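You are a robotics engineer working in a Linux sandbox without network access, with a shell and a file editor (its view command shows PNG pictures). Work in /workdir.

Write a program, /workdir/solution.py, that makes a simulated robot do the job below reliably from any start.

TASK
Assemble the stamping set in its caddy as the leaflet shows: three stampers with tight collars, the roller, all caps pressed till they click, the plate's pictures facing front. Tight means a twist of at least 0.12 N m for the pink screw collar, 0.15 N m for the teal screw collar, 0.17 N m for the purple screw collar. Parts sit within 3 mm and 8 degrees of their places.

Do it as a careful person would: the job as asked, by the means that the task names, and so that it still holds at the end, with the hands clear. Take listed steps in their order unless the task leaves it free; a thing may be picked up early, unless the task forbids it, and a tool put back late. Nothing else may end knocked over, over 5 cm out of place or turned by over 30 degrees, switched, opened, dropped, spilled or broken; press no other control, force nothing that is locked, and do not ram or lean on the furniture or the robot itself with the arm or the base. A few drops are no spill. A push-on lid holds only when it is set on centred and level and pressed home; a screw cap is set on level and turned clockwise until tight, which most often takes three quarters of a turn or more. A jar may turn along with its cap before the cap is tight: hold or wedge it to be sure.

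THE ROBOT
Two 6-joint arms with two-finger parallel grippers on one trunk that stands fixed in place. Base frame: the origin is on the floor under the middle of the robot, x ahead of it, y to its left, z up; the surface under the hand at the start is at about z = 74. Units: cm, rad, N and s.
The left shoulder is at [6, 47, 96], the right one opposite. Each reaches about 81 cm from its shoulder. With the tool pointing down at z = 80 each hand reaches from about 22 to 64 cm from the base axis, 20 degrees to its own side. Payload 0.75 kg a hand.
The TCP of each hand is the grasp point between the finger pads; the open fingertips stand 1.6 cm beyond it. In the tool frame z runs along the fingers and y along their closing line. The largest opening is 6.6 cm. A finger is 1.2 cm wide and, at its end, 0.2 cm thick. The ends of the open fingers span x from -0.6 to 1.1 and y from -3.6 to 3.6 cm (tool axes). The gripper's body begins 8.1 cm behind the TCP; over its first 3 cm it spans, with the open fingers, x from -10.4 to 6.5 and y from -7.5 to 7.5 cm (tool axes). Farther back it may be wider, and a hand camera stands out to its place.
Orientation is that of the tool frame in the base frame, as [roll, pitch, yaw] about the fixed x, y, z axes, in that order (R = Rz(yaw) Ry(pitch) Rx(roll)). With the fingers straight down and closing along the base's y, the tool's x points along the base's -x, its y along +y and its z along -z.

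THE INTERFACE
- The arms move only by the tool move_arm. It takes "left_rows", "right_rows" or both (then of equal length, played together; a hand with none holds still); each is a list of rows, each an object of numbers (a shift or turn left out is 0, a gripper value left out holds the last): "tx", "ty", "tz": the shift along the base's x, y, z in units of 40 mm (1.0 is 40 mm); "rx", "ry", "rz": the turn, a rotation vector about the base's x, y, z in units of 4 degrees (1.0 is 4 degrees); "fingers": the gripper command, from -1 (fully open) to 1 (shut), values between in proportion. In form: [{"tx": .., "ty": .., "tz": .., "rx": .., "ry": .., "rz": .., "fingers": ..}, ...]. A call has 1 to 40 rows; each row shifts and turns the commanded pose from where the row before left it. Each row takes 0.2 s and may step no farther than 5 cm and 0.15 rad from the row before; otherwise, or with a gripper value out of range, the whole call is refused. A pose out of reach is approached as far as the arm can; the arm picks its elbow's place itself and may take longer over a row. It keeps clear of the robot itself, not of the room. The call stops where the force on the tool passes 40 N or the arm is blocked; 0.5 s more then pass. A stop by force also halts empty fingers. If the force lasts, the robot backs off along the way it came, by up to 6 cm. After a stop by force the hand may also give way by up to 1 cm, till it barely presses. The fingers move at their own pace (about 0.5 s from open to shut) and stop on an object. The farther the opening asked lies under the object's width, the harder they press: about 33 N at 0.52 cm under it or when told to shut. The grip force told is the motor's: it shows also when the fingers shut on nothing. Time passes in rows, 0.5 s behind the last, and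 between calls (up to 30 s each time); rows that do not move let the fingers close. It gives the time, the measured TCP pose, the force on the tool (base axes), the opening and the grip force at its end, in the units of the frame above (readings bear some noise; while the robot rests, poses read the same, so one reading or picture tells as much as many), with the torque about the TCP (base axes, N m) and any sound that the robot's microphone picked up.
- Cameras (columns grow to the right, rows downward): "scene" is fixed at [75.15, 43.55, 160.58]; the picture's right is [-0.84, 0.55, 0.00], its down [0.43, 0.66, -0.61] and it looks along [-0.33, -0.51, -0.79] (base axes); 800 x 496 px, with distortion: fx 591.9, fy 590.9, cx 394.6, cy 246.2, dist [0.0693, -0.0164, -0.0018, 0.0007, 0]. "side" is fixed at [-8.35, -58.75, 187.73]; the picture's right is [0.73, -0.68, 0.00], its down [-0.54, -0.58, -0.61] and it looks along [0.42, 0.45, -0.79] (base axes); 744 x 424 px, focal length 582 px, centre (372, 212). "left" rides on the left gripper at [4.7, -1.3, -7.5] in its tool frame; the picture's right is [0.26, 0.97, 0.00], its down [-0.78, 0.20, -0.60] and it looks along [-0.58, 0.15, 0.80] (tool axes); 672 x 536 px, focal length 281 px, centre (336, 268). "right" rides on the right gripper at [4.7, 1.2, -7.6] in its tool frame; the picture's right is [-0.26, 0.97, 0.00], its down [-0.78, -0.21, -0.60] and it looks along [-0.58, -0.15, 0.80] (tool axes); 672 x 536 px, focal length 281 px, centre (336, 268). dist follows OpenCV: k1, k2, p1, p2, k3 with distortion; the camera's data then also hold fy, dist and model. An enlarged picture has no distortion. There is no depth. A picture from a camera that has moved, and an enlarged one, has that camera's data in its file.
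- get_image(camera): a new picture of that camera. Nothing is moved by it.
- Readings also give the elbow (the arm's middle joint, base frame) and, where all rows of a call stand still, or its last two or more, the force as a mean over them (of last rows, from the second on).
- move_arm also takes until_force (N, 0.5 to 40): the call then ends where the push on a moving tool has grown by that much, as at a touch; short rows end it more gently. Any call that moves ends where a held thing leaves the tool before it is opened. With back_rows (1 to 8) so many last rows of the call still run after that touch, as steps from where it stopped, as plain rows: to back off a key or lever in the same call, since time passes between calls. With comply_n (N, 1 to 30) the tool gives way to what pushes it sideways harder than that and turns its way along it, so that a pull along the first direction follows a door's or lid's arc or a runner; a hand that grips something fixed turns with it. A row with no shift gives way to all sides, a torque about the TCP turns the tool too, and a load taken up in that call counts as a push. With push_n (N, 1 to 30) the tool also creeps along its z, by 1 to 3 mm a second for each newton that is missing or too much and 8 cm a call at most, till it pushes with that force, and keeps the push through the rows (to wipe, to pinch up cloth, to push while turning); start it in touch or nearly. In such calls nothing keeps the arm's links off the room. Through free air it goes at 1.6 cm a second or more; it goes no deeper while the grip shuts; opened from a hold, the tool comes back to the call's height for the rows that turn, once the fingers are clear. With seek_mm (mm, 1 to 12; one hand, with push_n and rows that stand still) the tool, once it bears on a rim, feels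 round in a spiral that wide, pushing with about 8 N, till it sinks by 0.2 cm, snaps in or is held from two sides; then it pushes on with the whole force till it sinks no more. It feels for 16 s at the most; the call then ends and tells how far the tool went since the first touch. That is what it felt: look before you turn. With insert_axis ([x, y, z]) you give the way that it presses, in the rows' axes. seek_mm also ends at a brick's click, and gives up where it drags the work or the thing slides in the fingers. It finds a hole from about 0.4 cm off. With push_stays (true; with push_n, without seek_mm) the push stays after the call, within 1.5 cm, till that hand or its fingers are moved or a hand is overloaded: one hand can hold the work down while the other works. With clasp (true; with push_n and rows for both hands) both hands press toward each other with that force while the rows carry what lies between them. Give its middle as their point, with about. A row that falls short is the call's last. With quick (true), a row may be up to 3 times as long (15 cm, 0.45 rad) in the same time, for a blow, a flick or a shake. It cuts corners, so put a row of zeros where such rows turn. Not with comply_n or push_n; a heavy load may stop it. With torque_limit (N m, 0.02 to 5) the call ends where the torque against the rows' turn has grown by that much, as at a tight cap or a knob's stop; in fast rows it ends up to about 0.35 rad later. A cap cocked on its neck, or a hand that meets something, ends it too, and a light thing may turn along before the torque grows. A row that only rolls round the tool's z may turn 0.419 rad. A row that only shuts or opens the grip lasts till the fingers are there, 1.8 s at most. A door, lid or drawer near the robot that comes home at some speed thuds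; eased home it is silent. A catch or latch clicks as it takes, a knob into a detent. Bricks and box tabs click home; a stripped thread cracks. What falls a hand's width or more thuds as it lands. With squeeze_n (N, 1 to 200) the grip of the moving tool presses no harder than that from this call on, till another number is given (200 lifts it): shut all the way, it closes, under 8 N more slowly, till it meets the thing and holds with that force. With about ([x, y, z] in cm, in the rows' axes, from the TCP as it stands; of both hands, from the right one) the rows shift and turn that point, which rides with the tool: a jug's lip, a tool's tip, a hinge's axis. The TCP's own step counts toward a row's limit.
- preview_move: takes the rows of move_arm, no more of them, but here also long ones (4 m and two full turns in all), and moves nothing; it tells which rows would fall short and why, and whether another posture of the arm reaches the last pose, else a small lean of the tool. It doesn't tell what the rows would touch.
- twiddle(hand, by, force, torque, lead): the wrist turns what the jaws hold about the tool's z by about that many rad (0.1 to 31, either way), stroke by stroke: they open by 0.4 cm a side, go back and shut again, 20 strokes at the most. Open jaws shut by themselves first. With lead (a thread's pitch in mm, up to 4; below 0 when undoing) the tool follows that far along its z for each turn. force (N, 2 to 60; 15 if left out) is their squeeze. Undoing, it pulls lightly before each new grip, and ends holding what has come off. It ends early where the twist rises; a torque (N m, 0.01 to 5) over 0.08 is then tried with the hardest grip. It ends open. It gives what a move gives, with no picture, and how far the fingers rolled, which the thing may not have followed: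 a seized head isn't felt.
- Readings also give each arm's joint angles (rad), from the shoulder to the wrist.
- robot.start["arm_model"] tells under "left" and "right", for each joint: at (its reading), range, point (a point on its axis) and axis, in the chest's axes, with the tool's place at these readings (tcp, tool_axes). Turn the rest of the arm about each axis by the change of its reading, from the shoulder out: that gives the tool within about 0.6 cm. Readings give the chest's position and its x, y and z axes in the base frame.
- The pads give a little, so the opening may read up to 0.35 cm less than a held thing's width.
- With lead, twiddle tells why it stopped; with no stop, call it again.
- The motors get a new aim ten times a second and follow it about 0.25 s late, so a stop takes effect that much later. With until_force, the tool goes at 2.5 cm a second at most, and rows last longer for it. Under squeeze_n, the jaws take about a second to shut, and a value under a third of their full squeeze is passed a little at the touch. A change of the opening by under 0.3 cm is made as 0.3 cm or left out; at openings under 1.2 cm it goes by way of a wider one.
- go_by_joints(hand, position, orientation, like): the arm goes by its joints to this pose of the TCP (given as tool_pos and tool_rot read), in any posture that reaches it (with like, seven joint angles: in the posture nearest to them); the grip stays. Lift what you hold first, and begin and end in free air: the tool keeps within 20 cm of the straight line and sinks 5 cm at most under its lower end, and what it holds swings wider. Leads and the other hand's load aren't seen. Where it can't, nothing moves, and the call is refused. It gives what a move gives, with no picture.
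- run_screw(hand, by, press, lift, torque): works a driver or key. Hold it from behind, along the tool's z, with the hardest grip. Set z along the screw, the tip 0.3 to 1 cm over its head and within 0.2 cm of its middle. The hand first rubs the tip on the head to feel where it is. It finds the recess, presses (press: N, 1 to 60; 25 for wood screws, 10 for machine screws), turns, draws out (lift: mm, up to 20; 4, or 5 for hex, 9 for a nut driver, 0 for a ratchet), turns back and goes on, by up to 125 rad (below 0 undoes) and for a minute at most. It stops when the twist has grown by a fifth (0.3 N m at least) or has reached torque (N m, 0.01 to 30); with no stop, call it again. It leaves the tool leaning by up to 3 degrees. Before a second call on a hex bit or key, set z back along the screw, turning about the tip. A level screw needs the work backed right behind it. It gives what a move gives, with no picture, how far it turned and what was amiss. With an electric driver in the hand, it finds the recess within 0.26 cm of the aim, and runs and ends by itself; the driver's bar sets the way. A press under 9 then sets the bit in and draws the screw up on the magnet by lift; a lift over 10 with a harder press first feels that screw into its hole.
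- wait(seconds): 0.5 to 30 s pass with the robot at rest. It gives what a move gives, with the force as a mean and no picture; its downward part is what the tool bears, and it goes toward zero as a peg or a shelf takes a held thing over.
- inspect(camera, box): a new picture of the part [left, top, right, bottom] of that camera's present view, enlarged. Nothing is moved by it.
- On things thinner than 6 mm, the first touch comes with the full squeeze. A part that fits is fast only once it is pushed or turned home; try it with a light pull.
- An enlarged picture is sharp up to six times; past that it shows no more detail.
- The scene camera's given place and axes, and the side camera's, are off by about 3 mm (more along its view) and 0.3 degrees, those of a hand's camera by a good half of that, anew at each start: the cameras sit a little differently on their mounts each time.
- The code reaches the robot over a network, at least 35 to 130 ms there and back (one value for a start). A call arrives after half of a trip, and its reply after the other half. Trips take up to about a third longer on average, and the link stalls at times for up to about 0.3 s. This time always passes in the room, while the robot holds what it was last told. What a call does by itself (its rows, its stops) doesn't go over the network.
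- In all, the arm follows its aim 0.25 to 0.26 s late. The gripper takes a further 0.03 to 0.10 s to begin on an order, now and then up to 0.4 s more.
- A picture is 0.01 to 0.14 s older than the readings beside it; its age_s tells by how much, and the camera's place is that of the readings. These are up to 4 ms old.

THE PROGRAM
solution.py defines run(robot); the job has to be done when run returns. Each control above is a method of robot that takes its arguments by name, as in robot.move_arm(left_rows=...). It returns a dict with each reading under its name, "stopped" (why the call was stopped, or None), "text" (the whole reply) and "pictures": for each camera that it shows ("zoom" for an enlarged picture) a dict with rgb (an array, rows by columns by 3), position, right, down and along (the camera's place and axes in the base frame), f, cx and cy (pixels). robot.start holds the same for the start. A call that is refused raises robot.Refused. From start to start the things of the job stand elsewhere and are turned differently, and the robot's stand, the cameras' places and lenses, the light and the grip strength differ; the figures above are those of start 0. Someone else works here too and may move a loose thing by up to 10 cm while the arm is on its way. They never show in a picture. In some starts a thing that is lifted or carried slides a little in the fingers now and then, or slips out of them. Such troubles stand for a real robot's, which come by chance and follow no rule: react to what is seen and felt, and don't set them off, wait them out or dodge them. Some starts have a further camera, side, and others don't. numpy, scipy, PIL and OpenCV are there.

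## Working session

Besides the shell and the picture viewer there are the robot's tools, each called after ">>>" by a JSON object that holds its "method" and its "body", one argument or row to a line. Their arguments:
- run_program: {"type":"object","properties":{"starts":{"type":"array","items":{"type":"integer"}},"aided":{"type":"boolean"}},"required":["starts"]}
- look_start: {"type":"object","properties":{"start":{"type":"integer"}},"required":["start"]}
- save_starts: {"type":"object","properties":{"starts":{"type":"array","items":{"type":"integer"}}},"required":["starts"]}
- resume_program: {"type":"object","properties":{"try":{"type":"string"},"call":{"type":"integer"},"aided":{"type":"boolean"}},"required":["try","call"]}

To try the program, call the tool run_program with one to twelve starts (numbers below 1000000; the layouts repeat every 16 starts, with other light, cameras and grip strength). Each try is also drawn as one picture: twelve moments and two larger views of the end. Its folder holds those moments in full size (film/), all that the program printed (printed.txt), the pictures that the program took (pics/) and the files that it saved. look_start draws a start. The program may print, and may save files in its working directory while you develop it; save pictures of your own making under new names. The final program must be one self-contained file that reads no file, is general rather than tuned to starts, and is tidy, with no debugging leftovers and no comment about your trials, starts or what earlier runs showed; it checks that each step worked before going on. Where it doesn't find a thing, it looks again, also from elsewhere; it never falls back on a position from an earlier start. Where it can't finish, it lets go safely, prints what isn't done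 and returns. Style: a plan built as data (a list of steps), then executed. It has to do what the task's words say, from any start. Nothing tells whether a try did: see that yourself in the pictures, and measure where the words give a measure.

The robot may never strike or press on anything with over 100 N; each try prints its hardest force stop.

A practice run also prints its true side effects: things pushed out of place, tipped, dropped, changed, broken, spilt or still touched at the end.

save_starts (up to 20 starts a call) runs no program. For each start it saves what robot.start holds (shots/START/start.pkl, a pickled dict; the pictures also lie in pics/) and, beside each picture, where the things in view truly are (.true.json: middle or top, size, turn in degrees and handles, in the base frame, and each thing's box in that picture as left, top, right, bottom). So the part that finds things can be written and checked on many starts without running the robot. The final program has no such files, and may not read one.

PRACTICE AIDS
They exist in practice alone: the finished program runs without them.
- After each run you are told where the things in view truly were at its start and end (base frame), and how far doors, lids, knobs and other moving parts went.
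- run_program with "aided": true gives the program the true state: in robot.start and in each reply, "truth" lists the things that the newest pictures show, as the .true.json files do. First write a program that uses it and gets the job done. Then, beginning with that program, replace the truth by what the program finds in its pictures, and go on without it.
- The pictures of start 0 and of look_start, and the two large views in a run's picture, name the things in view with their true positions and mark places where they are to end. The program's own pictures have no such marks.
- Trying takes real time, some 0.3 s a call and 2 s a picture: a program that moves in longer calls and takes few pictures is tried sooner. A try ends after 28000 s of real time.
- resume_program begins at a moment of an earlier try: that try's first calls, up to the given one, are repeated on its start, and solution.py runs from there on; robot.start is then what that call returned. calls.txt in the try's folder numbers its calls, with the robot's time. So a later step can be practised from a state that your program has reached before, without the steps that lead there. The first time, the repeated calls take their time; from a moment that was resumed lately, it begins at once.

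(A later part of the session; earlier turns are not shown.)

```bash
cd /workdir; grep -i wedged runs/053_*/log.txt runs/052_*/log.txt | head -20; ls runs | tail -15
```

```text
runs/053_start195/log.txt:  #1454 wedged s0.98 [ 0.03 -0.   -0.  ] [-0. -0.]  err [-0.   -0.08 -0.  ] tilt 1/0
runs/053_start196/log.txt:  #1451 wedged s0.98 [-0.07 -0.01 -0.01] [-0. -0.]  err [-0.07  0.   -0.01] tilt 0/0
runs/053_start197/log.txt:  #1507 wedged s0.98 [-0.02 -0.05  0.04] [ 0. -3.]  err [0.08 0.04 0.04] tilt 3/2
runs/053_start198/log.txt:  #1467 wedged s0.84 [ 0.01 -0.02  0.01] [-0.  0.]  err [ 0.01 -0.03  0.01] tilt 0/0
runs/053_start199/log.txt:  #1327 wedged s0.98 [-0.04 -0.03  0.02] [ 0. -0.]  err [-0.04  0.05  0.02] tilt 0/0
runs/053_start200/log.txt:  #1392 wedged s0.94 [-0.04  0.02 -0.03] [-0. -0.]  err [ 0.06  0.02 -0.03] tilt 0/0
runs/053_start201/log.txt:  #1412 wedged s0.98 [0.04 0.15 0.05] [-1. -2.]  err [-0.02 -0.08  0.05] tilt 2/0
runs/053_start202/log.txt:  #1464 wedged s0.99 [-0.03 -0.03  0.03] [ 0. -2.]  err [ 0.07 -0.01  0.03] tilt 2/0
runs/053_start203/log.txt:  #1421 wedged s0.93 [-0.11 -0.39  0.45] [9. 1.]  err [-0.11 -0.08  0.05] tilt 9/10
runs/053_start203/log.txt:  #1458 wedged s0.93 [ 0.01  0.06 -0.04] [0. 3.]  err [-0.09 -0.03 -0.04] tilt 3/3
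runs/053_start205/log.txt:  #1406 wedged s0.99 [-0.06 -0.02  0.01] [ 0. -1.]  err [ 0.04 -0.01  0.01] tilt 1/0
runs/053_start206/log.txt:  #1336 wedged s0.98 [-0.12 -0.03  0.04] [ 0. -4.]  err [ 0.08 -0.01  0.04] tilt 4/3
runs/053_start207/log.txt:  #1369 wedged s0.99 [-0.04  0.07  0.02] [-1. -1.]  err [0.06 0.07 0.02] tilt 1/0
runs/052_start1006/log.txt:  #1311 wedged s0.98 [-0.03 -0.1  -0.01] [ 1. -1.]  err [ 0.07 -0.01 -0.01] tilt 1/0
runs/052_start1007/log.txt:  #1350 wedged s0.98 [-0.13  0.04  0.02] [-0. -4.]  err [ 0.01 -0.04  0.02] tilt 4/3
runs/052_start149/log.txt:  #1394 wedged s0.99 [ 0.1  -0.05  0.01] [-0. -0.]  err [-0.    0.06  0.01] tilt 0/0
runs/052_start160/log.txt:  #1548 wedged s0.99 [ 0.06 -0.02  0.04] [ 0. -1.]  err [0.06 0.07 0.04] tilt 1/0
runs/052_start163/log.txt:  #1834 wedged s0.97 [-0.02  0.09 -0.02] [-0. -0.]  err [-0.01  0.07 -0.02] tilt 0/0
runs/052_start164/log.txt:  #1730 wedged s0.97 [0.07 0.03 0.01] [-1. -0.]  err [-0.03  0.02  0.01] tilt 1/0
runs/052_start166/log.txt:  #1363 wedged s0.98 [-0.09  0.06 -0.01] [-0. -1.]  err [ 0.01 -0.04 -0.01] tilt 1/0
052_start177
052_start178
052_start185
053_start195
053_start196
053_start197
053_start198
053_start199
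053_start200
053_start201
053_start202
053_start203
053_start205
053_start206
053_start207
```

>>> {"method": "run_program", "body": {
  "starts": [2000,2001,2002,2003,2004,2005,2006,2007,2008,2009,2010,2011],
  "aided": false
}}

```text
start 2000: the program ran to its end; ended at 2332 s after 1554 calls; force stops 0; side effects: none; picture: runs/054_start2000/film.png
truly, at the start (base frame, cm): pink stamper barrel middle [60.6, 13.7, 77.4], turned 76.0 degrees; small jelly head middle [37.6, 31.9, 74.9], turned 161.0 degrees; teal stamper barrel middle [65.4, 3.9, 76.6], turned -69.0 degrees; medium jelly head middle [35.2, 5.4, 76.0], turned -17.0 degrees; purple stamper barrel middle [36.9, 21.2, 77.4], turned 19.0 degrees; large jelly head middle [44.8, 18.8, 76.0], turned -59.0 degrees; roller handle middle [64.6, -21.8, 79.8], turned 109.0 degrees; refill roll middle [51.7, -29.2, 77.2], turned -90.0 degrees; winter picture plate middle [37.4, -11.5, 77.8], turned -90.0 degrees; pink screw collar middle [59.0, -21.0, 75.6], turned -90.0 degrees; pink dust cap middle [37.3, -29.5, 75.8], turned -90.0 degrees; teal screw collar middle [44.5, -29.5, 75.6], turned -90.0 degrees; teal dust cap middle [37.0, -1.5, 75.8], turned -145.0 degrees; purple screw collar middle [44.5, -21.2, 75.6], turned -90.0 degrees; purple dust cap middle [36.3, 11.6, 75.8], turned -37.0 degrees; yellow end cap middle [51.7, -21.2, 75.4], turned -90.0 degrees
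truly, at the end (base frame, cm): pink stamper barrel middle [51.6, 8.2, 78.2], turned 29.0 degrees; teal stamper barrel middle [51.6, 1.9, 78.2], turned -150.0 degrees; purple stamper barrel middle [51.6, -5.3, 78.2], turned 29.0 degrees; roller handle middle [51.5, -12.3, 81.0], turned 106.0 degrees; refill roll middle [51.5, -12.3, 83.5], turned 106.0 degrees; winter picture plate middle [57.0, -1.6, 78.6], turned -90.0 degrees; pink screw collar middle [51.6, 8.2, 80.8], turned -30.0 degrees; pink dust cap middle [51.6, 8.2, 82.1], turned -150.0 degrees; teal screw collar middle [51.6, 1.9, 80.8], turned -17.0 degrees; teal dust cap middle [51.6, 1.9, 82.1], turned -88.0 degrees; purple screw collar middle [51.6, -5.3, 80.8], turned -39.0 degrees; purple dust cap middle [51.6, -5.3, 82.1], turned -106.0 degrees; yellow end cap middle [51.5, -12.3, 86.6], turned 162.0 degrees

start 2001: the program ran to its end; ended at 2136 s after 1384 calls; force stops 0; side effects: none; picture: runs/054_start2001/film.png
truly, at the start (base frame, cm): pink stamper barrel middle [57.1, 6.2, 77.4], turned 66.0 degrees; small jelly head middle [42.3, 31.3, 74.9], turned -90.0 degrees; teal stamper barrel middle [57.4, 29.4, 77.4], turned -80.0 degrees; medium jelly head middle [34.9, 28.2, 76.0], turned 126.0 degrees; purple stamper barrel middle [32.3, 16.6, 77.4], turned -25.0 degrees; large jelly head middle [45.7, 22.1, 76.0], turned -113.0 degrees; roller handle middle [60.4, -21.8, 79.8], turned 87.0 degrees; refill roll middle [46.9, -31.3, 77.2], turned -90.0 degrees; winter picture plate middle [32.4, -11.5, 77.8], turned -90.0 degrees; pink screw collar middle [54.0, -21.0, 75.6], turned -90.0 degrees; pink dust cap middle [32.3, -29.5, 75.8], turned -90.0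 degrees; teal screw collar middle [39.5, -29.5, 75.6], turned -90.0 degrees; teal dust cap middle [31.1, -0.9, 75.8], turned -142.0 degrees; purple screw collar middle [39.5, -21.2, 75.6], turned -90.0 degrees; purple dust cap middle [31.9, 8.2, 75.8], turned 38.0 degrees; yellow end cap middle [46.7, -21.2, 75.4], turned -90.0 degrees
truly, at the end (base frame, cm): pink stamper barrel middle [46.6, 8.3, 78.2], turned 28.0 degrees; teal stamper barrel middle [46.5, 1.9, 78.2], turned -93.0 degrees; purple stamper barrel middle [46.3, -5.3, 78.2], turned -152.0 degrees; roller handle middle [46.2, -12.3, 81.0], turned -27.0 degrees; refill roll middle [46.2, -12.3, 83.5], turned 101.0 degrees; winter picture plate middle [51.9, -1.6, 78.6], turned -91.0 degrees; pink screw collar middle [46.6, 8.3, 80.8], turned 2.0 degrees; pink dust cap middle [46.6, 8.3, 82.1], turned -122.0 degrees; teal screw collar middle [46.5, 1.9, 80.8], turned 29.0 degrees; teal dust cap middle [46.5, 1.9, 82.1], turned -10.0 degrees; purple screw collar middle [46.3, -5.3, 80.8], turned 46.0 degrees; purple dust cap middle [46.3, -5.3, 82.1], turned -77.0 degrees; yellow end cap middle [46.2, -12.3, 86.6], turned 155.0 degrees

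start 2002: the program ran to its end; ended at 2072 s after 1367 calls; force stops 0; side effects: none; picture: runs/054_start2002/film.png
truly, at the start (base frame, cm): pink stamper barrel middle [60.4, 4.2, 76.6], turned 133.0 degrees; small jelly head middle [31.3, 9.1, 76.0], turned -54.0 degrees; teal stamper barrel middle [61.8, -2.7, 75.6], turned 75.0 degrees; medium jelly head middle [34.3, 23.0, 76.0], turned -4.0 degrees; purple stamper barrel middle [44.0, 12.5, 77.4], turned 120.0 degrees; large jelly head middle [36.9, 11.3, 76.0], turned -120.0 degrees; roller handle middle [59.7, -36.6, 79.8], turned 111.0 degrees; refill roll middle [48.4, -35.0, 77.2], turned -157.0 degrees; winter picture plate middle [32.4, -16.5, 77.8], turned -90.0 degrees; pink screw collar middle [54.5, -24.4, 75.6], turned 23.0 degrees; pink dust cap middle [32.3, -34.5, 75.8], turned -90.0 degrees; teal screw collar middle [39.5, -34.5, 75.6], turned -90.0 degrees; teal dust cap middle [33.8, -6.5, 75.8], turned -76.0 degrees; purple screw collar middle [39.5, -26.2, 75.6], turned -90.0 degrees; purple dust cap middle [34.4, 2.3, 75.8], turned 52.0 degrees; yellow end cap middle [46.7, -26.2, 75.4], turned -90.0 degrees
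truly, at the end (base frame, cm): pink stamper barrel middle [46.6, 3.3, 78.2], turned 88.0 degrees; teal stamper barrel middle [46.6, -3.1, 78.2], turned 88.0 degrees; purple stamper barrel middle [46.5, -10.3, 78.2], turned 148.0 degrees; roller handle middle [46.5, -17.3, 81.0], turned 34.0 degrees; refill roll middle [46.5, -17.3, 83.5], turned 36.0 degrees; winter picture plate middle [52.1, -6.5, 78.6], turned -90.0 degrees; pink screw collar middle [46.6, 3.3, 80.8], turned -28.0 degrees; pink dust cap middle [46.6, 3.3, 82.1], turned -128.0 degrees; teal screw collar middle [46.6, -3.1, 80.8], turned 60.0 degrees; teal dust cap middle [46.6, -3.1, 82.1], turned -28.0 degrees; purple screw collar middle [46.5, -10.3, 80.8], turned -154.0 degrees; purple dust cap middle [46.5, -10.3, 82.1], turned -60.0 degrees; yellow end cap middle [46.5, -17.3, 86.6], turned 38.0 degrees; grey parts board middle [43.5, -7.0, 75.3], turned -90.0 degrees

start 2003: the program ran to its end; ended at 2230 s after 1480 calls; force stops 0; side effects: none; picture: runs/054_start2003/film.png
truly, at the start (base frame, cm): pink stamper barrel middle [62.1, 22.0, 77.4], turned -79.0 degrees; small jelly head middle [47.8, 10.1, 76.0], turned 8.0 degrees; teal stamper barrel middle [55.6, 24.1, 77.4], turned 148.0 degrees; medium jelly head middle [44.3, 5.3, 76.0], turned 128.0 degrees; purple stamper barrel middle [35.5, 20.4, 77.4], turned 30.0 degrees; large jelly head middle [35.3, 13.6, 76.0], turned -4.0 degrees; roller handle middle [67.0, -34.7, 79.8], turned 60.0 degrees; refill roll middle [51.9, -33.0, 77.2], turned 138.0 degrees; winter picture plate middle [37.4, -16.5, 77.8], turned -90.0 degrees; pink screw collar middle [59.0, -26.0, 75.6], turned -90.0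 degrees; pink dust cap middle [37.5, -32.7, 75.8], turned -93.0 degrees; teal screw collar middle [44.5, -34.5, 75.6], turned -90.0 degrees; teal dust cap middle [37.0, -1.2, 75.8], turned 89.0 degrees; purple screw collar middle [44.5, -26.2, 75.6], turned -90.0 degrees; purple dust cap middle [37.7, 5.0, 75.8], turned -90.0 degrees; yellow end cap middle [51.7, -26.2, 75.4], turned -90.0 degrees
truly, at the end (base frame, cm): pink stamper barrel middle [51.7, 3.3, 78.2], turned -92.0 degrees; teal stamper barrel middle [51.6, -3.1, 78.2], turned 88.0 degrees; purple stamper barrel middle [51.5, -10.3, 78.2], turned 89.0 degrees; roller handle middle [51.4, -17.3, 81.0], turned 48.0 degrees; refill roll middle [51.5, -17.3, 83.5], turned 116.0 degrees; winter picture plate middle [57.2, -6.5, 78.6], turned -91.0 degrees; pink screw collar middle [51.7, 3.3, 80.8], turned -104.0 degrees; pink dust cap middle [51.7, 3.3, 82.1], turned 59.0 degrees; teal screw collar middle [51.6, -3.1, 80.8], turned -7.0 degrees; teal dust cap middle [51.6, -3.1, 82.1], turned 135.0 degrees; purple screw collar middle [51.5, -10.3, 80.8], turned -26.0 degrees; purple dust cap middle [51.5, -10.3, 82.1], turned 156.0 degrees; yellow end cap middle [51.4, -17.3, 86.6], turned 158.0 degrees

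start 2004: the program ran to its end; ended at 2427 s after 1543 calls; force stops 0; side effects: none; picture: runs/054_start2004/film.png
truly, at the start (base frame, cm): pink stamper barrel middle [57.8, 14.1, 77.4], turned 91.0 degrees; small jelly head middle [53.3, 21.9, 76.0], turned -150.0 degrees; teal stamper barrel middle [63.1, -9.4, 77.4], turned 105.0 degrees; medium jelly head middle [47.3, 23.3, 76.0], turned 104.0 degrees; purple stamper barrel middle [36.2, 28.4, 77.4], turned 137.0 degrees; large jelly head middle [36.0, 21.0, 76.0], turned -167.0 degrees; roller handle middle [71.6, -29.0, 79.8], turned -120.0 degrees; refill roll middle [53.0, -31.1, 77.2], turned 72.0 degrees; winter picture plate middle [37.4, -11.5, 77.8], turned -90.0 degrees; pink screw collar middle [59.2, -19.7, 75.6], turned 77.0 degrees; pink dust cap middle [37.3, -29.5, 75.8], turned -90.0 degrees; teal screw collar middle [44.5, -29.5, 75.6], turned -90.0 degrees; teal dust cap middle [37.3, 1.0, 75.8], turned -90.0 degrees; purple screw collar middle [46.1, -20.7, 75.6], turned -94.0 degrees; purple dust cap middle [37.7, 10.0, 75.8], turned -90.0 degrees; yellow end cap middle [51.7, -21.2, 75.4], turned -90.0 degrees
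truly, at the end (base frame, cm): pink stamper barrel middle [51.7, 8.3, 78.2], turned 26.0 degrees; teal stamper barrel middle [51.7, 1.9, 78.2], turned 89.0 degrees; purple stamper barrel middle [51.7, -5.3, 78.2], turned 29.0 degrees; roller handle middle [51.6, -12.3, 81.0], turned -114.0 degrees; refill roll middle [51.7, -12.2, 83.5], turned -28.0 degrees; winter picture plate middle [57.1, -1.5, 78.6], turned -90.0 degrees; pink screw collar middle [51.7, 8.3, 80.8], turned 120.0 degrees; pink dust cap middle [51.7, 8.3, 82.1], turned 6.0 degrees; teal screw collar middle [51.7, 1.9, 80.8], turned 14.0 degrees; teal dust cap middle [51.7, 1.9, 82.1], turned -39.0 degrees; purple screw collar middle [51.7, -5.3, 80.8], turned -52.0 degrees; purple dust cap middle [51.7, -5.3, 82.1], turned -109.0 degrees; yellow end cap middle [51.6, -12.3, 86.6], turned -87.0 degrees

start 2005: the program ran to its end; ended at 2379 s after 1509 calls; force stops 0; side effects: none; picture: runs/054_start2005/film.png
truly, at the start (base frame, cm): pink stamper barrel middle [56.5, 14.0, 75.2], turned 112.0 degrees; small jelly head middle [38.9, 16.7, 76.0], turned -84.0 degrees; teal stamper barrel middle [56.2, 0.2, 75.6], turned 90.0 degrees; medium jelly head middle [34.5, 22.9, 76.0], turned 22.0 degrees; purple stamper barrel middle [41.0, 28.8, 77.4], turned -13.0 degrees; large jelly head middle [27.8, 19.2, 76.0], turned -146.0 degrees; roller handle middle [59.4, -32.4, 75.9], turned 111.0 degrees; refill roll middle [43.6, -28.8, 77.2], turned 37.0 degrees; winter picture plate middle [27.4, -11.5, 77.8], turned -90.0 degrees; pink screw collar middle [49.6, -23.0, 75.6], turned -40.0 degrees; pink dust cap middle [27.3, -29.5, 75.8], turned -90.0 degrees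; teal screw collar middle [35.4, -29.9, 75.6], turned 141.0 degrees; teal dust cap middle [27.9, -4.6, 75.8], turned -24.0 degrees; purple screw collar middle [34.5, -21.2, 75.6], turned -90.0 degrees; purple dust cap middle [29.1, 4.4, 75.8], turned 59.0 degrees; yellow end cap middle [41.7, -21.2, 75.4], turned -90.0 degrees
truly, at the end (base frame, cm): pink stamper barrel middle [41.7, 8.3, 78.2], turned 90.0 degrees; teal stamper barrel middle [41.7, 1.9, 78.2], turned 150.0 degrees; purple stamper barrel middle [41.7, -5.3, 78.2], turned 30.0 degrees; roller handle middle [41.6, -12.3, 81.0], turned 143.0 degrees; refill roll middle [41.6, -12.3, 83.5], turned -122.0 degrees; winter picture plate middle [47.3, -1.5, 78.6], turned -90.0 degrees; pink screw collar middle [41.7, 8.3, 80.8], turned 33.0 degrees; pink dust cap middle [41.7, 8.3, 82.1], turned -133.0 degrees; teal screw collar middle [41.7, 1.9, 80.8], turned -95.0 degrees; teal dust cap middle [41.7, 1.9, 82.1], turned -45.0 degrees; purple screw collar middle [41.7, -5.3, 80.8], turned -89.0 degrees; purple dust cap middle [41.7, -5.3, 82.1], turned 116.0 degrees; yellow end cap middle [41.6, -12.3, 86.6], turned 171.0 degrees; wrist cushion middle [40.9, 65.3, 75.9], turned -88.0 degrees; grey parts board middle [38.5, -2.0, 75.3], turned -90.0 degrees; stamping caddy middle [43.6, -2.0, 75.9], turned -90.0 degrees

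start 2006: the program ran to its end; ended at 7270 s after 5063 calls; force stops 4, the hardest at 40 N; side effects: none; picture: runs/054_start2006/film.png
truly, at the start (base frame, cm): pink stamper barrel middle [65.0, 12.3, 76.6], turned 11.0 degrees; small jelly head middle [40.4, 18.3, 76.0], turned 147.0 degrees; teal stamper barrel middle [68.5, 22.0, 75.6], turned 79.0 degrees; medium jelly head middle [42.4, 29.2, 76.0], turned -47.0 degrees; purple stamper barrel middle [51.7, 25.2, 77.4], turned -99.0 degrees; large jelly head middle [49.9, 18.3, 76.0], turned -124.0 degrees; roller handle middle [70.5, -31.9, 75.9], turned -110.0 degrees; refill roll middle [51.7, -29.2, 77.2], turned -90.0 degrees; winter picture plate middle [37.4, -11.5, 77.8], turned -90.0 degrees; pink screw collar middle [59.0, -21.0, 75.6], turned -90.0 degrees; pink dust cap middle [37.3, -29.5, 75.8], turned -90.0 degrees; teal screw collar middle [44.5, -29.5, 75.6], turned -90.0 degrees; teal dust cap middle [37.3, 1.0, 75.8], turned -90.0 degrees; purple screw collar middle [45.1, -19.3, 75.6], turned 13.0 degrees; purple dust cap middle [37.3, 8.8, 75.8], turned -160.0 degrees; yellow end cap middle [51.7, -21.2, 75.4], turned -90.0 degrees
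truly, at the end (base frame, cm): pink stamper barrel middle [46.9, 24.3, 76.0], turned -34.0 degrees; small jelly head middle [40.5, 18.3, 76.0], turned 147.0 degrees; teal stamper barrel middle [52.0, 1.7, 78.2], turned 89.0 degrees; purple stamper barrel middle [51.9, -5.5, 78.2], turned 149.0 degrees; large jelly head middle [51.8, -5.3, 81.8], turned 122.0 degrees; roller handle middle [51.8, -12.5, 81.0], turned -169.0 degrees; refill roll middle [51.8, -12.4, 83.5], turned -88.0 degrees; winter picture plate middle [57.4, -1.7, 78.6], turned -91.0 degrees; pink screw collar middle [59.1, -21.0, 75.6], turned -90.0 degrees; pink dust cap middle [37.4, -29.5, 75.8], turned -90.0 degrees; teal screw collar middle [52.0, 1.7, 80.8], turned -129.0 degrees; teal dust cap middle [52.0, 1.7, 82.1], turned -166.0 degrees; purple screw collar middle [45.2, -19.3, 75.6], turned 13.0 degrees; purple dust cap middle [37.4, 8.8, 75.8], turned -160.0 degrees; yellow end cap middle [51.8, -12.5, 86.6], turned 145.0 degrees; stamping caddy middle [53.8, -2.2, 75.9], turned -91.0 degrees
put the pink barrel: stopped in row 8 (left hand): the force on the tool passed its limit at 40 N (the readings are from after the stop); the commanded pose is now the measured one
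put the pink barrel: stopped in row 6 (left hand): the held thing left the tool; the commanded pose is now the measured one
put the pink barrel: the pink barrel does not go in
put the pink barrel: the pink barrel could not be brought to its place
put the pink barrel: the pink barrel does not go in
put the pink barrel: the pink barrel does not go in
put the pink barrel: the pink barrel does not go in
put the pink barrel: the pink barrel does not go in
put the pink barrel: the pink barrel does not go in
put the purple jelly: the purple jelly does not sit right
put the purple jelly: the purple jelly is not where it was
put the purple jelly: the purple jelly is not where it was
put the purple jelly: the purple jelly is not where it was
put the purple jelly: the purple jelly is not where it was
put the purple jelly: the purple jelly is not where it was
put the purple jelly: the purple jelly is not where it was
put the purple jelly: the purple jelly is not where it was
put the purple jelly: the purple jelly is not where it was
put the handle: the fingers are 3.1 cm apart and do not hold the part
put the handle: the fingers are 3.1 cm apart and do not hold the part
put the handle: the fingers are 3.1 cm apart and do not hold the part
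put the handle: the fingers are 3.1 cm apart and do not hold the part
put the handle: the fingers are 3.1 cm apart and do not hold the part
put the handle: the fingers are 3.1 cm apart and do not hold the part
put the plate: the plate does not go in
not done: put the pink barrel
not done: put the purple jelly
not done: put the pink jelly
not done: put the purple collar
not done: tighten the purple collar
not done: put the pink collar
not done: tighten the pink collar
not done: put the purple cap
not done: press the purple cap
not done: put the pink cap
not done: press the pink cap

start 2007: the program ran to its end; ended at 2632 s after 1758 calls; force stops 2, the hardest at 40 N; side effects: none; picture: runs/054_start2007/film.png
truly, at the start (base frame, cm): pink stamper barrel middle [51.6, 8.8, 77.4], turned -75.0 degrees; small jelly head middle [34.7, 19.0, 76.0], turned 67.0 degrees; teal stamper barrel middle [58.0, -15.6, 77.4], turned 19.0 degrees; medium jelly head middle [41.1, 11.1, 76.0], turned -145.0 degrees; purple stamper barrel middle [44.4, 19.3, 77.4], turned -10.0 degrees; large jelly head middle [29.7, 6.2, 76.0], turned -3.0 degrees; roller handle middle [62.0, -41.5, 79.8], turned -87.0 degrees; refill roll middle [45.4, -39.2, 77.2], turned 111.0 degrees; winter picture plate middle [32.4, -21.5, 77.8], turned -90.0 degrees; pink screw collar middle [54.0, -31.0, 75.6], turned -90.0 degrees; pink dust cap middle [32.3, -39.5, 75.8], turned -90.0 degrees; teal screw collar middle [39.5, -39.5, 75.6], turned -90.0 degrees; teal dust cap middle [34.0, -8.3, 75.8], turned -157.0 degrees; purple screw collar middle [37.8, -29.3, 75.6], turned 103.0 degrees; purple dust cap middle [32.7, 0.0, 75.8], turned -90.0 degrees; yellow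 end cap middle [46.7, -31.2, 75.4], turned -90.0 degrees
truly, at the end (base frame, cm): pink stamper barrel middle [46.6, -1.7, 78.2], turned -33.0 degrees; small jelly head middle [46.6, -1.7, 81.2], turned 41.0 degrees; teal stamper barrel middle [46.5, -8.0, 78.2], turned -32.0 degrees; medium jelly head middle [46.5, -8.1, 81.2], turned 120.0 degrees; purple stamper barrel middle [46.4, -15.2, 78.2], turned -151.0 degrees; large jelly head middle [46.4, -15.2, 81.2], turned -104.0 degrees; roller handle middle [46.3, -22.2, 81.0], turned 163.0 degrees; refill roll middle [46.3, -22.2, 83.5], turned -41.0 degrees; winter picture plate middle [52.0, -11.5, 78.6], turned -90.0 degrees; pink screw collar middle [46.6, -1.7, 80.8], turned 1.0 degrees; pink dust cap middle [46.6, -1.7, 82.1], turned 36.0 degrees; teal screw collar middle [46.5, -8.0, 80.8], turned -33.0 degrees; teal dust cap middle [46.5, -8.0, 82.1], turned -124.0 degrees; purple screw collar middle [46.4, -15.2, 80.8], turned 115.0 degrees; purple dust cap middle [46.4, -15.2, 82.1], turned 156.0 degrees; yellow end cap middle [46.3, -22.2, 86.7], turned 173.0 degrees
put the purple barrel: the purple barrel is not where it was
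put the pink collar: stopped in row 7 (right hand): the force on the tool passed its limit at 40 N (the readings are from after the stop); the commanded pose is now the measured one
put the pink barrel: the fingers are 3.0 cm apart and do not hold the part

start 2008: the program ran to its end; ended at 3124 s after 2067 calls; force stops 0; side effects: none; picture: runs/054_start2008/film.png
truly, at the start (base frame, cm): pink stamper barrel middle [57.5, -9.6, 77.4], turned 97.0 degrees; small jelly head middle [30.1, -0.2, 76.0], turned -18.0 degrees; teal stamper barrel middle [58.3, 12.5, 77.4], turned -132.0 degrees; medium jelly head middle [39.1, 2.9, 76.0], turned -167.0 degrees; purple stamper barrel middle [46.7, 20.2, 77.4], turned -99.0 degrees; large jelly head middle [34.3, 20.0, 76.0], turned -14.0 degrees; roller handle middle [56.4, -31.4, 80.6], turned 166.0 degrees; refill roll middle [46.7, -34.2, 77.2], turned -90.0 degrees; winter picture plate middle [32.4, -16.5, 77.8], turned -90.0 degrees; pink screw collar middle [54.0, -26.0, 75.6], turned -90.0 degrees; pink dust cap middle [31.5, -32.9, 75.8], turned 134.0 degrees; teal screw collar middle [39.5, -34.5, 75.6], turned -90.0 degrees; teal dust cap middle [30.7, -6.4, 75.8], turned 0.0 degrees; purple screw collar middle [39.2, -27.6, 75.6], turned -15.0 degrees; purple dust cap middle [32.7, 5.0, 75.8], turned -90.0 degrees; yellow end cap middle [46.7, -26.2, 75.4], turned -90.0 degrees
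truly, at the end (base frame, cm): pink stamper barrel middle [46.6, 3.3, 78.2], turned 149.0 degrees; teal stamper barrel middle [46.6, -3.1, 78.2], turned 148.0 degrees; purple stamper barrel middle [46.6, -10.3, 78.2], turned -152.0 degrees; roller handle middle [46.6, -17.3, 81.0], turned 50.0 degrees; refill roll middle [46.5, -17.3, 83.5], turned -110.0 degrees; winter picture plate middle [52.2, -6.5, 78.6], turned -90.0 degrees; pink screw collar middle [46.6, 3.3, 80.8], turned -29.0 degrees; pink dust cap middle [46.6, 3.3, 82.1], turned 76.0 degrees; teal screw collar middle [46.6, -3.1, 80.8], turned -26.0 degrees; teal dust cap middle [46.6, -3.1, 82.1], turned -118.0 degrees; purple screw collar middle [46.6, -10.3, 80.8], turned 140.0 degrees; purple dust cap middle [46.6, -10.3, 82.1], turned -114.0 degrees; yellow end cap middle [46.6, -17.3, 86.6], turned 86.0 degrees; wrist cushion middle [45.9, 60.3, 75.9], turned -88.0 degrees; grey parts board middle [43.5, -7.0, 75.3], turned -90.0 degrees
put the purple barrel: the purple barrel does not sit right
put the purple barrel: the purple barrel does not show in its place
put the purple jelly: the purple jelly does not go in

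start 2009: the program ran to its end; ended at 2569 s after 1731 calls; force stops 0; side effects: none; picture: runs/054_start2009/film.png
truly, at the start (base frame, cm): pink stamper barrel middle [51.1, 17.3, 77.4], turned 67.0 degrees; small jelly head middle [30.0, -10.6, 76.0], turned -83.0 degrees; teal stamper barrel middle [62.3, 24.3, 76.6], turned -156.0 degrees; medium jelly head middle [28.1, 28.1, 75.2], turned 107.0 degrees; purple stamper barrel middle [37.7, 26.6, 77.0], turned 172.0 degrees; large jelly head middle [45.9, 17.8, 76.0], turned -168.0 degrees; roller handle middle [55.3, -45.0, 75.9], turned 171.0 degrees; refill roll middle [46.7, -34.2, 77.2], turned -90.0 degrees; winter picture plate middle [32.4, -16.5, 77.8], turned -90.0 degrees; pink screw collar middle [54.0, -26.0, 75.6], turned -90.0 degrees; pink dust cap middle [32.3, -34.5, 75.8], turned -90.0 degrees; teal screw collar middle [39.5, -34.5, 75.6], turned -90.0 degrees; teal dust cap middle [32.6, -5.0, 75.8], turned -176.0 degrees; purple screw collar middle [38.4, -24.2, 75.6], turned 102.0 degrees; purple dust cap middle [32.7, 5.0, 75.8], turned -90.0 degrees; yellow end cap middle [48.3, -24.7, 75.4], turned -52.0 degrees
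truly, at the end (base frame, cm): pink stamper barrel middle [46.7, 3.3, 78.2], turned -33.0 degrees; teal stamper barrel middle [46.7, -3.1, 78.2], turned 147.0 degrees; purple stamper barrel middle [46.7, -10.2, 78.2], turned 28.0 degrees; roller handle middle [46.6, -17.2, 81.0], turned 151.0 degrees; refill roll middle [46.6, -17.2, 83.5], turned 107.0 degrees; winter picture plate middle [52.2, -6.5, 78.6], turned -90.0 degrees; pink screw collar middle [46.7, 3.3, 80.8], turned -59.0 degrees; pink dust cap middle [46.7, 3.3, 82.1], turned -119.0 degrees; teal screw collar middle [46.7, -3.1, 80.8], turned -10.0 degrees; teal dust cap middle [46.7, -3.1, 82.1], turned 125.0 degrees; purple screw collar middle [46.7, -10.2, 80.8], turned -46.0 degrees; purple dust cap middle [46.7, -10.2, 82.1], turned 157.0 degrees; yellow end cap middle [46.6, -17.2, 86.6], turned 137.0 degrees; grey parts board middle [43.5, -7.0, 75.3], turned -90.0 degrees
put the pink jelly: the fingers are 0.1 cm apart and do not hold the part
put the plate: the plate does not go in

start 2010: the program ran to its end; ended at 2070 s after 1396 calls; force stops 0; side effects: none; picture: runs/054_start2010/film.png
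truly, at the start (base frame, cm): pink stamper barrel middle [54.7, 23.8, 76.6], turned -31.0 degrees; small jelly head middle [27.6, 23.2, 76.0], turned -139.0 degrees; teal stamper barrel middle [58.7, 0.7, 75.6], turned -111.0 degrees; medium jelly head middle [42.0, 21.3, 76.0], turned 24.0 degrees; purple stamper barrel middle [28.4, 35.0, 76.0], turned 3.0 degrees; large jelly head middle [35.1, 15.6, 76.0], turned -171.0 degrees; roller handle middle [50.9, -26.4, 80.6], turned -65.0 degrees; refill roll middle [40.4, -30.8, 77.2], turned 106.0 degrees; winter picture plate middle [27.4, -11.5, 77.8], turned -90.0 degrees; pink screw collar middle [49.0, -21.0, 75.6], turned -90.0 degrees; pink dust cap middle [27.3, -29.5, 75.8], turned -90.0 degrees; teal screw collar middle [34.5, -29.5, 75.6], turned -90.0 degrees; teal dust cap middle [28.0, -4.6, 75.8], turned 23.0 degrees; purple screw collar middle [34.5, -21.2, 75.6], turned -90.0 degrees; purple dust cap middle [27.7, 10.0, 75.8], turned -90.0 degrees; yellow end cap middle [41.7, -21.2, 75.4], turned -90.0 degrees
truly, at the end (base frame, cm): pink stamper barrel middle [41.5, 8.3, 78.2], turned -34.0 degrees; teal stamper barrel middle [41.4, 1.9, 78.2], turned -152.0 degrees; purple stamper barrel middle [41.3, -5.3, 78.2], turned 88.0 degrees; roller handle middle [41.1, -12.3, 81.0], turned 126.0 degrees; refill roll middle [41.1, -12.3, 83.5], turned -57.0 degrees; winter picture plate middle [46.9, -1.6, 78.6], turned -91.0 degrees; pink screw collar middle [41.5, 8.3, 80.8], turned -81.0 degrees; pink dust cap middle [41.5, 8.3, 82.1], turned -142.0 degrees; teal screw collar middle [41.4, 1.9, 80.8], turned 10.0 degrees; teal dust cap middle [41.4, 1.9, 82.3], turned 50.0 degrees; purple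 screw collar middle [41.3, -5.3, 80.8], turned 68.0 degrees; purple dust cap middle [41.3, -5.3, 82.1], turned 16.0 degrees; yellow end cap middle [41.1, -12.3, 86.6], turned 96.0 degrees; grey parts board middle [38.5, -2.0, 75.3], turned -90.0 degrees

start 2011: the program ran to its end; ended at 1851 s after 1263 calls; force stops 0; side effects: none; picture: runs/054_start2011/film.png
truly, at the start (base frame, cm): pink stamper barrel middle [67.7, 21.6, 75.2], turned 94.0 degrees; small jelly head middle [41.4, 15.2, 76.0], turned -146.0 degrees; teal stamper barrel middle [68.3, 15.7, 75.6], turned -89.0 degrees; medium jelly head middle [38.6, 26.6, 76.0], turned 89.0 degrees; purple stamper barrel middle [46.9, 26.7, 77.4], turned 105.0 degrees; large jelly head middle [51.9, 18.9, 76.0], turned -11.0 degrees; roller handle middle [36.4, -19.6, 80.6], turned -10.0 degrees; refill roll middle [51.7, -29.2, 77.2], turned -90.0 degrees; winter picture plate middle [37.4, -11.5, 77.8], turned -90.0 degrees; pink screw collar middle [59.0, -21.0, 75.6], turned -90.0 degrees; pink dust cap middle [37.3, -29.5, 75.8], turned -90.0 degrees; teal screw collar middle [44.5, -29.5, 75.6], turned -90.0 degrees; teal dust cap middle [37.3, 1.0, 75.8], turned -90.0 degrees; purple screw collar middle [46.1, -21.1, 75.6], turned -3.0 degrees; purple dust cap middle [37.7, 10.0, 75.8], turned -90.0 degrees; yellow end cap middle [51.7, -21.2, 75.4], turned -90.0 degrees
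truly, at the end (base frame, cm): pink stamper barrel middle [51.5, 8.2, 78.2], turned 87.0 degrees; teal stamper barrel middle [77.7, 17.6, 75.6], turned -105.0 degrees; medium jelly head middle [38.6, 26.6, 76.0], turned 89.0 degrees; purple stamper barrel middle [51.4, -5.3, 78.2], turned 148.0 degrees; roller handle middle [51.3, -12.4, 81.0], turned -34.0 degrees; refill roll middle [51.2, -12.3, 83.5], turned -6.0 degrees; winter picture plate middle [56.9, -1.6, 78.6], turned -91.0 degrees; pink screw collar middle [51.5, 8.2, 80.8], turned -66.0 degrees; pink dust cap middle [51.5, 8.2, 82.1], turned -144.0 degrees; teal screw collar middle [44.5, -29.5, 75.6], turned -90.0 degrees; teal dust cap middle [37.3, 1.0, 75.8], turned -90.0 degrees; purple screw collar middle [51.4, -5.3, 80.8], turned -117.0 degrees; purple dust cap middle [51.4, -5.3, 82.1], turned -112.0 degrees; yellow end cap middle [51.3, -12.4, 86.6], turned 155.0 degrees
put the teal barrel: no grasp takes the teal barrel to its place
put the teal barrel: no grasp takes the teal barrel to its place
put the teal barrel: no grasp takes the teal barrel to its place
put the teal barrel: no grasp takes the teal barrel to its place
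put the teal barrel: no grasp takes the teal barrel to its place
put the teal barrel: no grasp takes the teal barrel to its place
put the teal barrel: no grasp takes the teal barrel to its place
put the teal barrel: no grasp takes the teal barrel to its place
put the teal barrel: no grasp takes the teal barrel to its place
not done: put the teal barrel
not done: put the teal jelly
not done: put the teal collar
not done: tighten the teal collar
not done: put the teal cap
not done: press the teal cap
```

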